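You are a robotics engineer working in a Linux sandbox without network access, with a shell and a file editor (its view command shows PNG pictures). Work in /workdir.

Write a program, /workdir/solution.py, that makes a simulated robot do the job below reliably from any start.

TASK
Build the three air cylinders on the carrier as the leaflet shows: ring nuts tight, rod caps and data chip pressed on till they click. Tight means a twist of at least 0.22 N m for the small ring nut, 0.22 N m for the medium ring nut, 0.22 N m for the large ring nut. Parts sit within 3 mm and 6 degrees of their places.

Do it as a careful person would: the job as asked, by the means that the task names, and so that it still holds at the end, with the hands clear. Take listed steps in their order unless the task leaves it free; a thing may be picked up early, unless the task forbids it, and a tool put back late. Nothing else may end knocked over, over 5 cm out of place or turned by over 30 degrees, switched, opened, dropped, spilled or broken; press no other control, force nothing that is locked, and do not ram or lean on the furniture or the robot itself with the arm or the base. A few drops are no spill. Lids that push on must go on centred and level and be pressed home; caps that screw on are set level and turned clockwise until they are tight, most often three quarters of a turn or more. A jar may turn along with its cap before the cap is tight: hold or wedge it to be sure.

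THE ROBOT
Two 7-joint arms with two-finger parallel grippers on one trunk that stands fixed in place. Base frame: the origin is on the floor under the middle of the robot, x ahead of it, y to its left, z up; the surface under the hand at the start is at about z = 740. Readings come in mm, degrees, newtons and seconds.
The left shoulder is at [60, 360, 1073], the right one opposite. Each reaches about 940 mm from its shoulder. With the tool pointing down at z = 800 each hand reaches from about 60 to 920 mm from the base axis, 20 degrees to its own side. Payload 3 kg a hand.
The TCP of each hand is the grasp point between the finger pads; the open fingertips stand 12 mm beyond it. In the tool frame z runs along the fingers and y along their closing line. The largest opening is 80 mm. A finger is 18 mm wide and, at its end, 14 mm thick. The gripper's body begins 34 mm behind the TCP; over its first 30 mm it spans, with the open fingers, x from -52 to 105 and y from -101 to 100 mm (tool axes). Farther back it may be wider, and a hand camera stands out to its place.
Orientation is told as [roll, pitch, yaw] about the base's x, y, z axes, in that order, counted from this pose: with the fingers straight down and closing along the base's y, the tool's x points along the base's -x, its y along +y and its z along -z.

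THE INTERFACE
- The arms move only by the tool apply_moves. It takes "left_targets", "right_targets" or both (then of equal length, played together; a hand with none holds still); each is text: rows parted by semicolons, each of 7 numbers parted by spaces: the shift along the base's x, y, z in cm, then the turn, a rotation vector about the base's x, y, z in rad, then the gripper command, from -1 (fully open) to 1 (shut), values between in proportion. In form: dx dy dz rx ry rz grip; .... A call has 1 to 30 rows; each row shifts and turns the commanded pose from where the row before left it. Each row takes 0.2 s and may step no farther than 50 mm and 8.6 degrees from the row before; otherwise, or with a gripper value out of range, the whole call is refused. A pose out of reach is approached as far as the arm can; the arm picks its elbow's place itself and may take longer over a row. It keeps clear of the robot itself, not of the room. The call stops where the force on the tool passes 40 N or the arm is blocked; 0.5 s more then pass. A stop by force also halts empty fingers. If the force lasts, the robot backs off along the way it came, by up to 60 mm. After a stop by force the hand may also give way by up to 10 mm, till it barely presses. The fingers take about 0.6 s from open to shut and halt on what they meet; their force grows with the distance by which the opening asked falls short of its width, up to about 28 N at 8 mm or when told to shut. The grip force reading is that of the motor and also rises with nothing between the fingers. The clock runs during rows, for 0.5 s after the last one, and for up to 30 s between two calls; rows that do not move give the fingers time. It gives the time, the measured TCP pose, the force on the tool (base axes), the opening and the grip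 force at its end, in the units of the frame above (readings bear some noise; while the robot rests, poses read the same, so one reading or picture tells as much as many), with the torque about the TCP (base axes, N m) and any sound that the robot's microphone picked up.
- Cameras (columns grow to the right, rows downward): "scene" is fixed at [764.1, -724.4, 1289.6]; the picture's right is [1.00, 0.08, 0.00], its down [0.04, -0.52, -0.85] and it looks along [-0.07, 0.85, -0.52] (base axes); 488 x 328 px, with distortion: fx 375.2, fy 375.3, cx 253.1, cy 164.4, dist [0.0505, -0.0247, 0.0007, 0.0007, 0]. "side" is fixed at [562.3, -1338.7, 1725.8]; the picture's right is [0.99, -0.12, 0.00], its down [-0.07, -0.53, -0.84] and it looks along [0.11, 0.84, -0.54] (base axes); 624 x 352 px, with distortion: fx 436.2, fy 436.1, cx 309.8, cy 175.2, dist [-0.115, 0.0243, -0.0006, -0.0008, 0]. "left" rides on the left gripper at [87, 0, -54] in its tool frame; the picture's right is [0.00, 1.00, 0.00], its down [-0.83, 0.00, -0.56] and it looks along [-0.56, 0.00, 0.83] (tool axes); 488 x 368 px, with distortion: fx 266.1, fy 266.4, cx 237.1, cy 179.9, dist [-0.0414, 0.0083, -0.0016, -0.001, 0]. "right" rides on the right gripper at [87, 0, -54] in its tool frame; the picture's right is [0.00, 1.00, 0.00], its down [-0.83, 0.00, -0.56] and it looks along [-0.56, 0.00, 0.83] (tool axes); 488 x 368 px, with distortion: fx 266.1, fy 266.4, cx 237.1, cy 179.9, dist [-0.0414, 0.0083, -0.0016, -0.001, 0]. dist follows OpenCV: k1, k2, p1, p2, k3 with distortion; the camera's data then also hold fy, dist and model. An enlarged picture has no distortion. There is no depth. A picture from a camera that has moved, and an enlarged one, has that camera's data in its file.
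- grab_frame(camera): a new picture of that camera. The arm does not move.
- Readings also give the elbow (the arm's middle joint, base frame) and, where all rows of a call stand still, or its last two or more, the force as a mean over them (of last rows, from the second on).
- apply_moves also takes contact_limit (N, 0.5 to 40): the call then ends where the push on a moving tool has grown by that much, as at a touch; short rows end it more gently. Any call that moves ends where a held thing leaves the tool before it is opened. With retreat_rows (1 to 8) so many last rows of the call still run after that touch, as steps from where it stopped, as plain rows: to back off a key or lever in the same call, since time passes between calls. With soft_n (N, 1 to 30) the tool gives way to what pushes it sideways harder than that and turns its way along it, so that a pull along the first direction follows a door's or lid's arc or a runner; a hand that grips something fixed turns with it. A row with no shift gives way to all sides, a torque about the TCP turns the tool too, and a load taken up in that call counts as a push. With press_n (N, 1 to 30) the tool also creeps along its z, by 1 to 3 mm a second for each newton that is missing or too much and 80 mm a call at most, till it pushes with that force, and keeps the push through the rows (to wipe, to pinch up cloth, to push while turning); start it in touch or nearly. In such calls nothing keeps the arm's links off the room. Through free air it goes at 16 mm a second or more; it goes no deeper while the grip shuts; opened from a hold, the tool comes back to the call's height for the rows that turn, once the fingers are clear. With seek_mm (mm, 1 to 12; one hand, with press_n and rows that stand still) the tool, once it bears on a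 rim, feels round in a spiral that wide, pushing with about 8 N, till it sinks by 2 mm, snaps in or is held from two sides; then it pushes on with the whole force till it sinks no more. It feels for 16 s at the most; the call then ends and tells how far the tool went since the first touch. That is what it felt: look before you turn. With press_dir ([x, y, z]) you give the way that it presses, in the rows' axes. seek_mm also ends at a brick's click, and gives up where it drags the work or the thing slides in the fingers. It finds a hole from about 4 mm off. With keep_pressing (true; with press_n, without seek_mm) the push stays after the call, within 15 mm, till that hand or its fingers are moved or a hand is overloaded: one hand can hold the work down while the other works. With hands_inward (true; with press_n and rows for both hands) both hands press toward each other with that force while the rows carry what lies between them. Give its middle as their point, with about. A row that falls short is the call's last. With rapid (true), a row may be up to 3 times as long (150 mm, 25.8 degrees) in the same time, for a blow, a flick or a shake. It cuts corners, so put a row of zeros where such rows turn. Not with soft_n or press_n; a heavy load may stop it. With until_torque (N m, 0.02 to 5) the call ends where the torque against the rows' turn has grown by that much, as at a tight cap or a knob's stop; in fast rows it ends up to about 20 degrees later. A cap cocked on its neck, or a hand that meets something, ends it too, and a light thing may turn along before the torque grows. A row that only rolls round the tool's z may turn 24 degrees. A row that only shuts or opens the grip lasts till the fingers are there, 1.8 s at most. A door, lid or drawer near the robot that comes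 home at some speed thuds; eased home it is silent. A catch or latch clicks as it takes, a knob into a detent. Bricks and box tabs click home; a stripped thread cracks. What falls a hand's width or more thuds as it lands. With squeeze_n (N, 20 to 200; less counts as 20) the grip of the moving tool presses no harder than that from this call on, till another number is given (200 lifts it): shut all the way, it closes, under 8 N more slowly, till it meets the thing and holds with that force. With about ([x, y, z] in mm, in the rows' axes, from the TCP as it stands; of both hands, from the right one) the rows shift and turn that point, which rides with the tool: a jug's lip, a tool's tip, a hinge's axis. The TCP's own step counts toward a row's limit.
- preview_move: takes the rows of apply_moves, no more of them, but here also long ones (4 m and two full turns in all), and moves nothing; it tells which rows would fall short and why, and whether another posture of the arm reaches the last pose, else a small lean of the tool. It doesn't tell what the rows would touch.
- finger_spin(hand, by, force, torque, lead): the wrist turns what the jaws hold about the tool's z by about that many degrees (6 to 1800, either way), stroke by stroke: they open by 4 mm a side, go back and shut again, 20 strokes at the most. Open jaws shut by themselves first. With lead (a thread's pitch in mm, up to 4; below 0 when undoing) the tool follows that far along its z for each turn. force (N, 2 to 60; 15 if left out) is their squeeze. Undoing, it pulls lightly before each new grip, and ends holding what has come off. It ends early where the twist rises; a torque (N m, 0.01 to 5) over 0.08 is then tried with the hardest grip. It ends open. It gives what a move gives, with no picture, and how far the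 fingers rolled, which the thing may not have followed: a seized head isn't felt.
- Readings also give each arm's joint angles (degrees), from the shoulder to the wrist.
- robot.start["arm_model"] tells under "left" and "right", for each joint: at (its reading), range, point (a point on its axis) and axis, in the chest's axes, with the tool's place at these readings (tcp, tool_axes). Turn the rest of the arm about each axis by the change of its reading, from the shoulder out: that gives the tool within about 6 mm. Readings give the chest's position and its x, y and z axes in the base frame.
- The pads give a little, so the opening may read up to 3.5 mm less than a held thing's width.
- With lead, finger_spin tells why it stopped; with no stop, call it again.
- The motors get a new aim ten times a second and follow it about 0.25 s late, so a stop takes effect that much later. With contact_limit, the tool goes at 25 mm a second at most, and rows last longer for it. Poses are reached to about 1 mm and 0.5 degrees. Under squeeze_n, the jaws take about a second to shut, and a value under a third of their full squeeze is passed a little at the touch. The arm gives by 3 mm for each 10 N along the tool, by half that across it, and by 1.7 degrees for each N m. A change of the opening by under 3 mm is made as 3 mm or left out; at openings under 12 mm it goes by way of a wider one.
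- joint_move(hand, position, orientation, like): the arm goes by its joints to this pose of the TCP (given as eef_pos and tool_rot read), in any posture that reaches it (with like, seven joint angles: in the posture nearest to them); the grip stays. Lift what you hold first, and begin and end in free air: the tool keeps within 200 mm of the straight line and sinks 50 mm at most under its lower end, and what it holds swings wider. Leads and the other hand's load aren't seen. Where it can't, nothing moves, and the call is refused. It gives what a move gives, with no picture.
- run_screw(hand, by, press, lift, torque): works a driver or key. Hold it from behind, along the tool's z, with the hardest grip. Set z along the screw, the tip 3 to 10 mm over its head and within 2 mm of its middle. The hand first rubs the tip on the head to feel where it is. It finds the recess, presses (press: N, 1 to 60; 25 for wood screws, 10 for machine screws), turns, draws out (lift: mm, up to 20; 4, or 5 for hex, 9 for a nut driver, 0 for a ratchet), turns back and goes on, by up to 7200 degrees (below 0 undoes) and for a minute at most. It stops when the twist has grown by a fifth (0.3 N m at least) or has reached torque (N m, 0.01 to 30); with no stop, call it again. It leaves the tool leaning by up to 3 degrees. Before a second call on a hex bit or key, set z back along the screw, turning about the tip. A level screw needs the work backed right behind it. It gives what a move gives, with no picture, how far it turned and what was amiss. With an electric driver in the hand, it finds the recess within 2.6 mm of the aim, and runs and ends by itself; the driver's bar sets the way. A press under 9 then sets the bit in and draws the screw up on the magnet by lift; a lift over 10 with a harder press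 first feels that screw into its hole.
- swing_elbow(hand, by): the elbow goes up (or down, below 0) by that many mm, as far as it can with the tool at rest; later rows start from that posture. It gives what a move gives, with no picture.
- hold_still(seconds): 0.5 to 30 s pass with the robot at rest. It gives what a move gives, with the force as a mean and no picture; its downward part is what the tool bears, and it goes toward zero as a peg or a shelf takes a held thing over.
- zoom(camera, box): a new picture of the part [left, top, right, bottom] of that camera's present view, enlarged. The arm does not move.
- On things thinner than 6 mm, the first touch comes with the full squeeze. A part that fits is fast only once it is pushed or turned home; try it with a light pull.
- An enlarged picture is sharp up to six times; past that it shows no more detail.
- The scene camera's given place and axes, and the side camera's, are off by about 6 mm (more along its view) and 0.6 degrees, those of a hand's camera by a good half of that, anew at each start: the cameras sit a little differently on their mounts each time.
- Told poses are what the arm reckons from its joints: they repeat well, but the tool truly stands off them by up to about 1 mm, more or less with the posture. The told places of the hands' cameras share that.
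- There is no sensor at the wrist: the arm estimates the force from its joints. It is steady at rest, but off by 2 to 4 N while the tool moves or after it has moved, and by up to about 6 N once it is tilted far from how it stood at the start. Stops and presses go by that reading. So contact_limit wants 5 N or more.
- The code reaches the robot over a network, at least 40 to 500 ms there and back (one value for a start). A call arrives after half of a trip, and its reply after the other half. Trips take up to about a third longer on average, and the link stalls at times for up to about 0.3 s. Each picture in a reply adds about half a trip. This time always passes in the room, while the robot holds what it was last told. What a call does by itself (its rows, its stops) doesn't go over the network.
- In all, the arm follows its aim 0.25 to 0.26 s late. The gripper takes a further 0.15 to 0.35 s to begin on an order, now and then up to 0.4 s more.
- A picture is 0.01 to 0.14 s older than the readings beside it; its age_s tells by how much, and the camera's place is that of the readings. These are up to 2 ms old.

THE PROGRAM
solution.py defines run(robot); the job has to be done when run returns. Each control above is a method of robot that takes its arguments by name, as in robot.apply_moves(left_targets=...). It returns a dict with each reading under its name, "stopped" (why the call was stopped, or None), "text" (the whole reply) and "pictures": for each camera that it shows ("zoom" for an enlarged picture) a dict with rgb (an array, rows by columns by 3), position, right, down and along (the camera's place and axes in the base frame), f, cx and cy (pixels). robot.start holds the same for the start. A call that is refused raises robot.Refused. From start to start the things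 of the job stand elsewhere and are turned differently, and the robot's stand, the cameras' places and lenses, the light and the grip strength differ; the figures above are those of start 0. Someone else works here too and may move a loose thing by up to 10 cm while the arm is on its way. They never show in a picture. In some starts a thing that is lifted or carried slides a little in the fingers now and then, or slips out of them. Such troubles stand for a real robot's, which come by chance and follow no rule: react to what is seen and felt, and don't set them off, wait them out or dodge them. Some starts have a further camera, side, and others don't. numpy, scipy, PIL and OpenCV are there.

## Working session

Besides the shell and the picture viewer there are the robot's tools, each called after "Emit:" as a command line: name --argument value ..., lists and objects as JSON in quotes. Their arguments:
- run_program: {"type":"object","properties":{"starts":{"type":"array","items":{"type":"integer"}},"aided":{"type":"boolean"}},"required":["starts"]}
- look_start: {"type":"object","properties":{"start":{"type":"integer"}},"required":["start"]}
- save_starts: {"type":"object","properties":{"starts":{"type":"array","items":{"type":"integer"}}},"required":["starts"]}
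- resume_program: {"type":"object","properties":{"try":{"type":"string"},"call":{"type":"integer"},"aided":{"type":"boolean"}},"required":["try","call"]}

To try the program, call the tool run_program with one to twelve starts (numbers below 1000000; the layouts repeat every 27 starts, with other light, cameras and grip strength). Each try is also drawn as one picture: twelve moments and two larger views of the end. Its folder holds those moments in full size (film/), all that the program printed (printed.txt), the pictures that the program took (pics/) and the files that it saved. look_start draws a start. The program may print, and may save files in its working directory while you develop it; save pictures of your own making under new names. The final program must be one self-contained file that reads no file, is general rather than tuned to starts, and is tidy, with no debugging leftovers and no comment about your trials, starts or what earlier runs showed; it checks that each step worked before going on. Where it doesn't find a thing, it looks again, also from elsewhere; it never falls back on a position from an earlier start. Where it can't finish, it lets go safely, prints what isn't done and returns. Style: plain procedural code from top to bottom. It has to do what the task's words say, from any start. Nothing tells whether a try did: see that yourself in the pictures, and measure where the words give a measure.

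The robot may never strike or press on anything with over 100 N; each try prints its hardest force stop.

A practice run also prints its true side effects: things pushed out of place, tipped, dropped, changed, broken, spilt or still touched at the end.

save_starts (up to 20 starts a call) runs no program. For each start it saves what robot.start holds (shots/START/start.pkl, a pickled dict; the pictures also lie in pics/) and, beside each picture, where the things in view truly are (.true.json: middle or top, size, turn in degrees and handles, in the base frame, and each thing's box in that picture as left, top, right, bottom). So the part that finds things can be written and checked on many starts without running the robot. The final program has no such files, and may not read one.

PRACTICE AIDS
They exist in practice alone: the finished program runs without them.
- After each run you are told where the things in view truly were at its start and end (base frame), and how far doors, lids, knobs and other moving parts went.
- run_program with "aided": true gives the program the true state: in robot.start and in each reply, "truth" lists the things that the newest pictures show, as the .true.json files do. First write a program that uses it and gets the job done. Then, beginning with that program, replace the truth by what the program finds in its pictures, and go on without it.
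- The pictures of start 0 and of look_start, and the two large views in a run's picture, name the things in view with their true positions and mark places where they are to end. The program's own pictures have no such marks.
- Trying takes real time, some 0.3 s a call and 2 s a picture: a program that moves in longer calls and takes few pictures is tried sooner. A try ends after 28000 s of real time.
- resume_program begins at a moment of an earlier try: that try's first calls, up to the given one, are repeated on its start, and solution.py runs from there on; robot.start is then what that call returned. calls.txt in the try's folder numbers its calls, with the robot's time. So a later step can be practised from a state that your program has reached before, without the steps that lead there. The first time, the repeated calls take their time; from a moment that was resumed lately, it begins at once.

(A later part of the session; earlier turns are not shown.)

View /workdir/m.png

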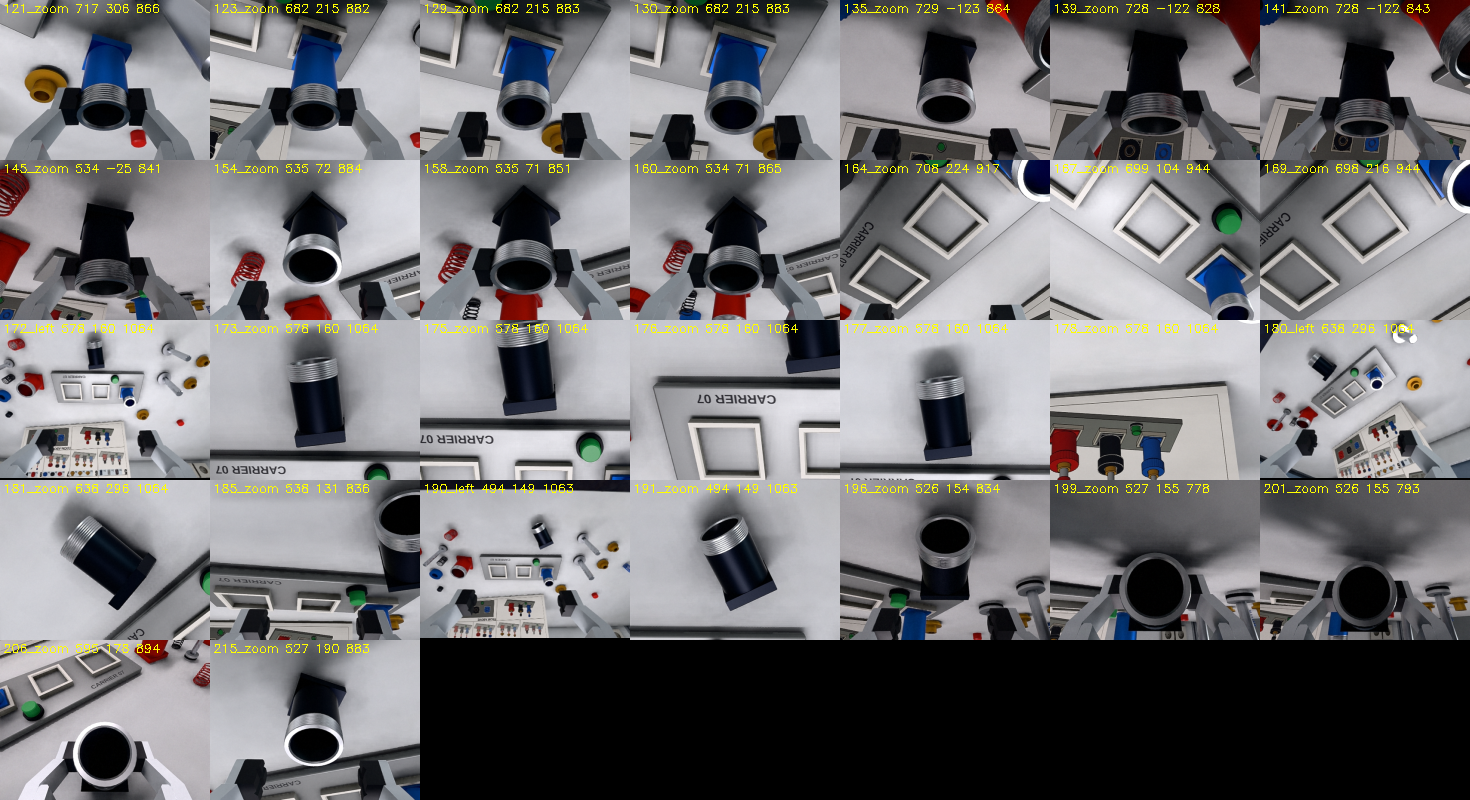

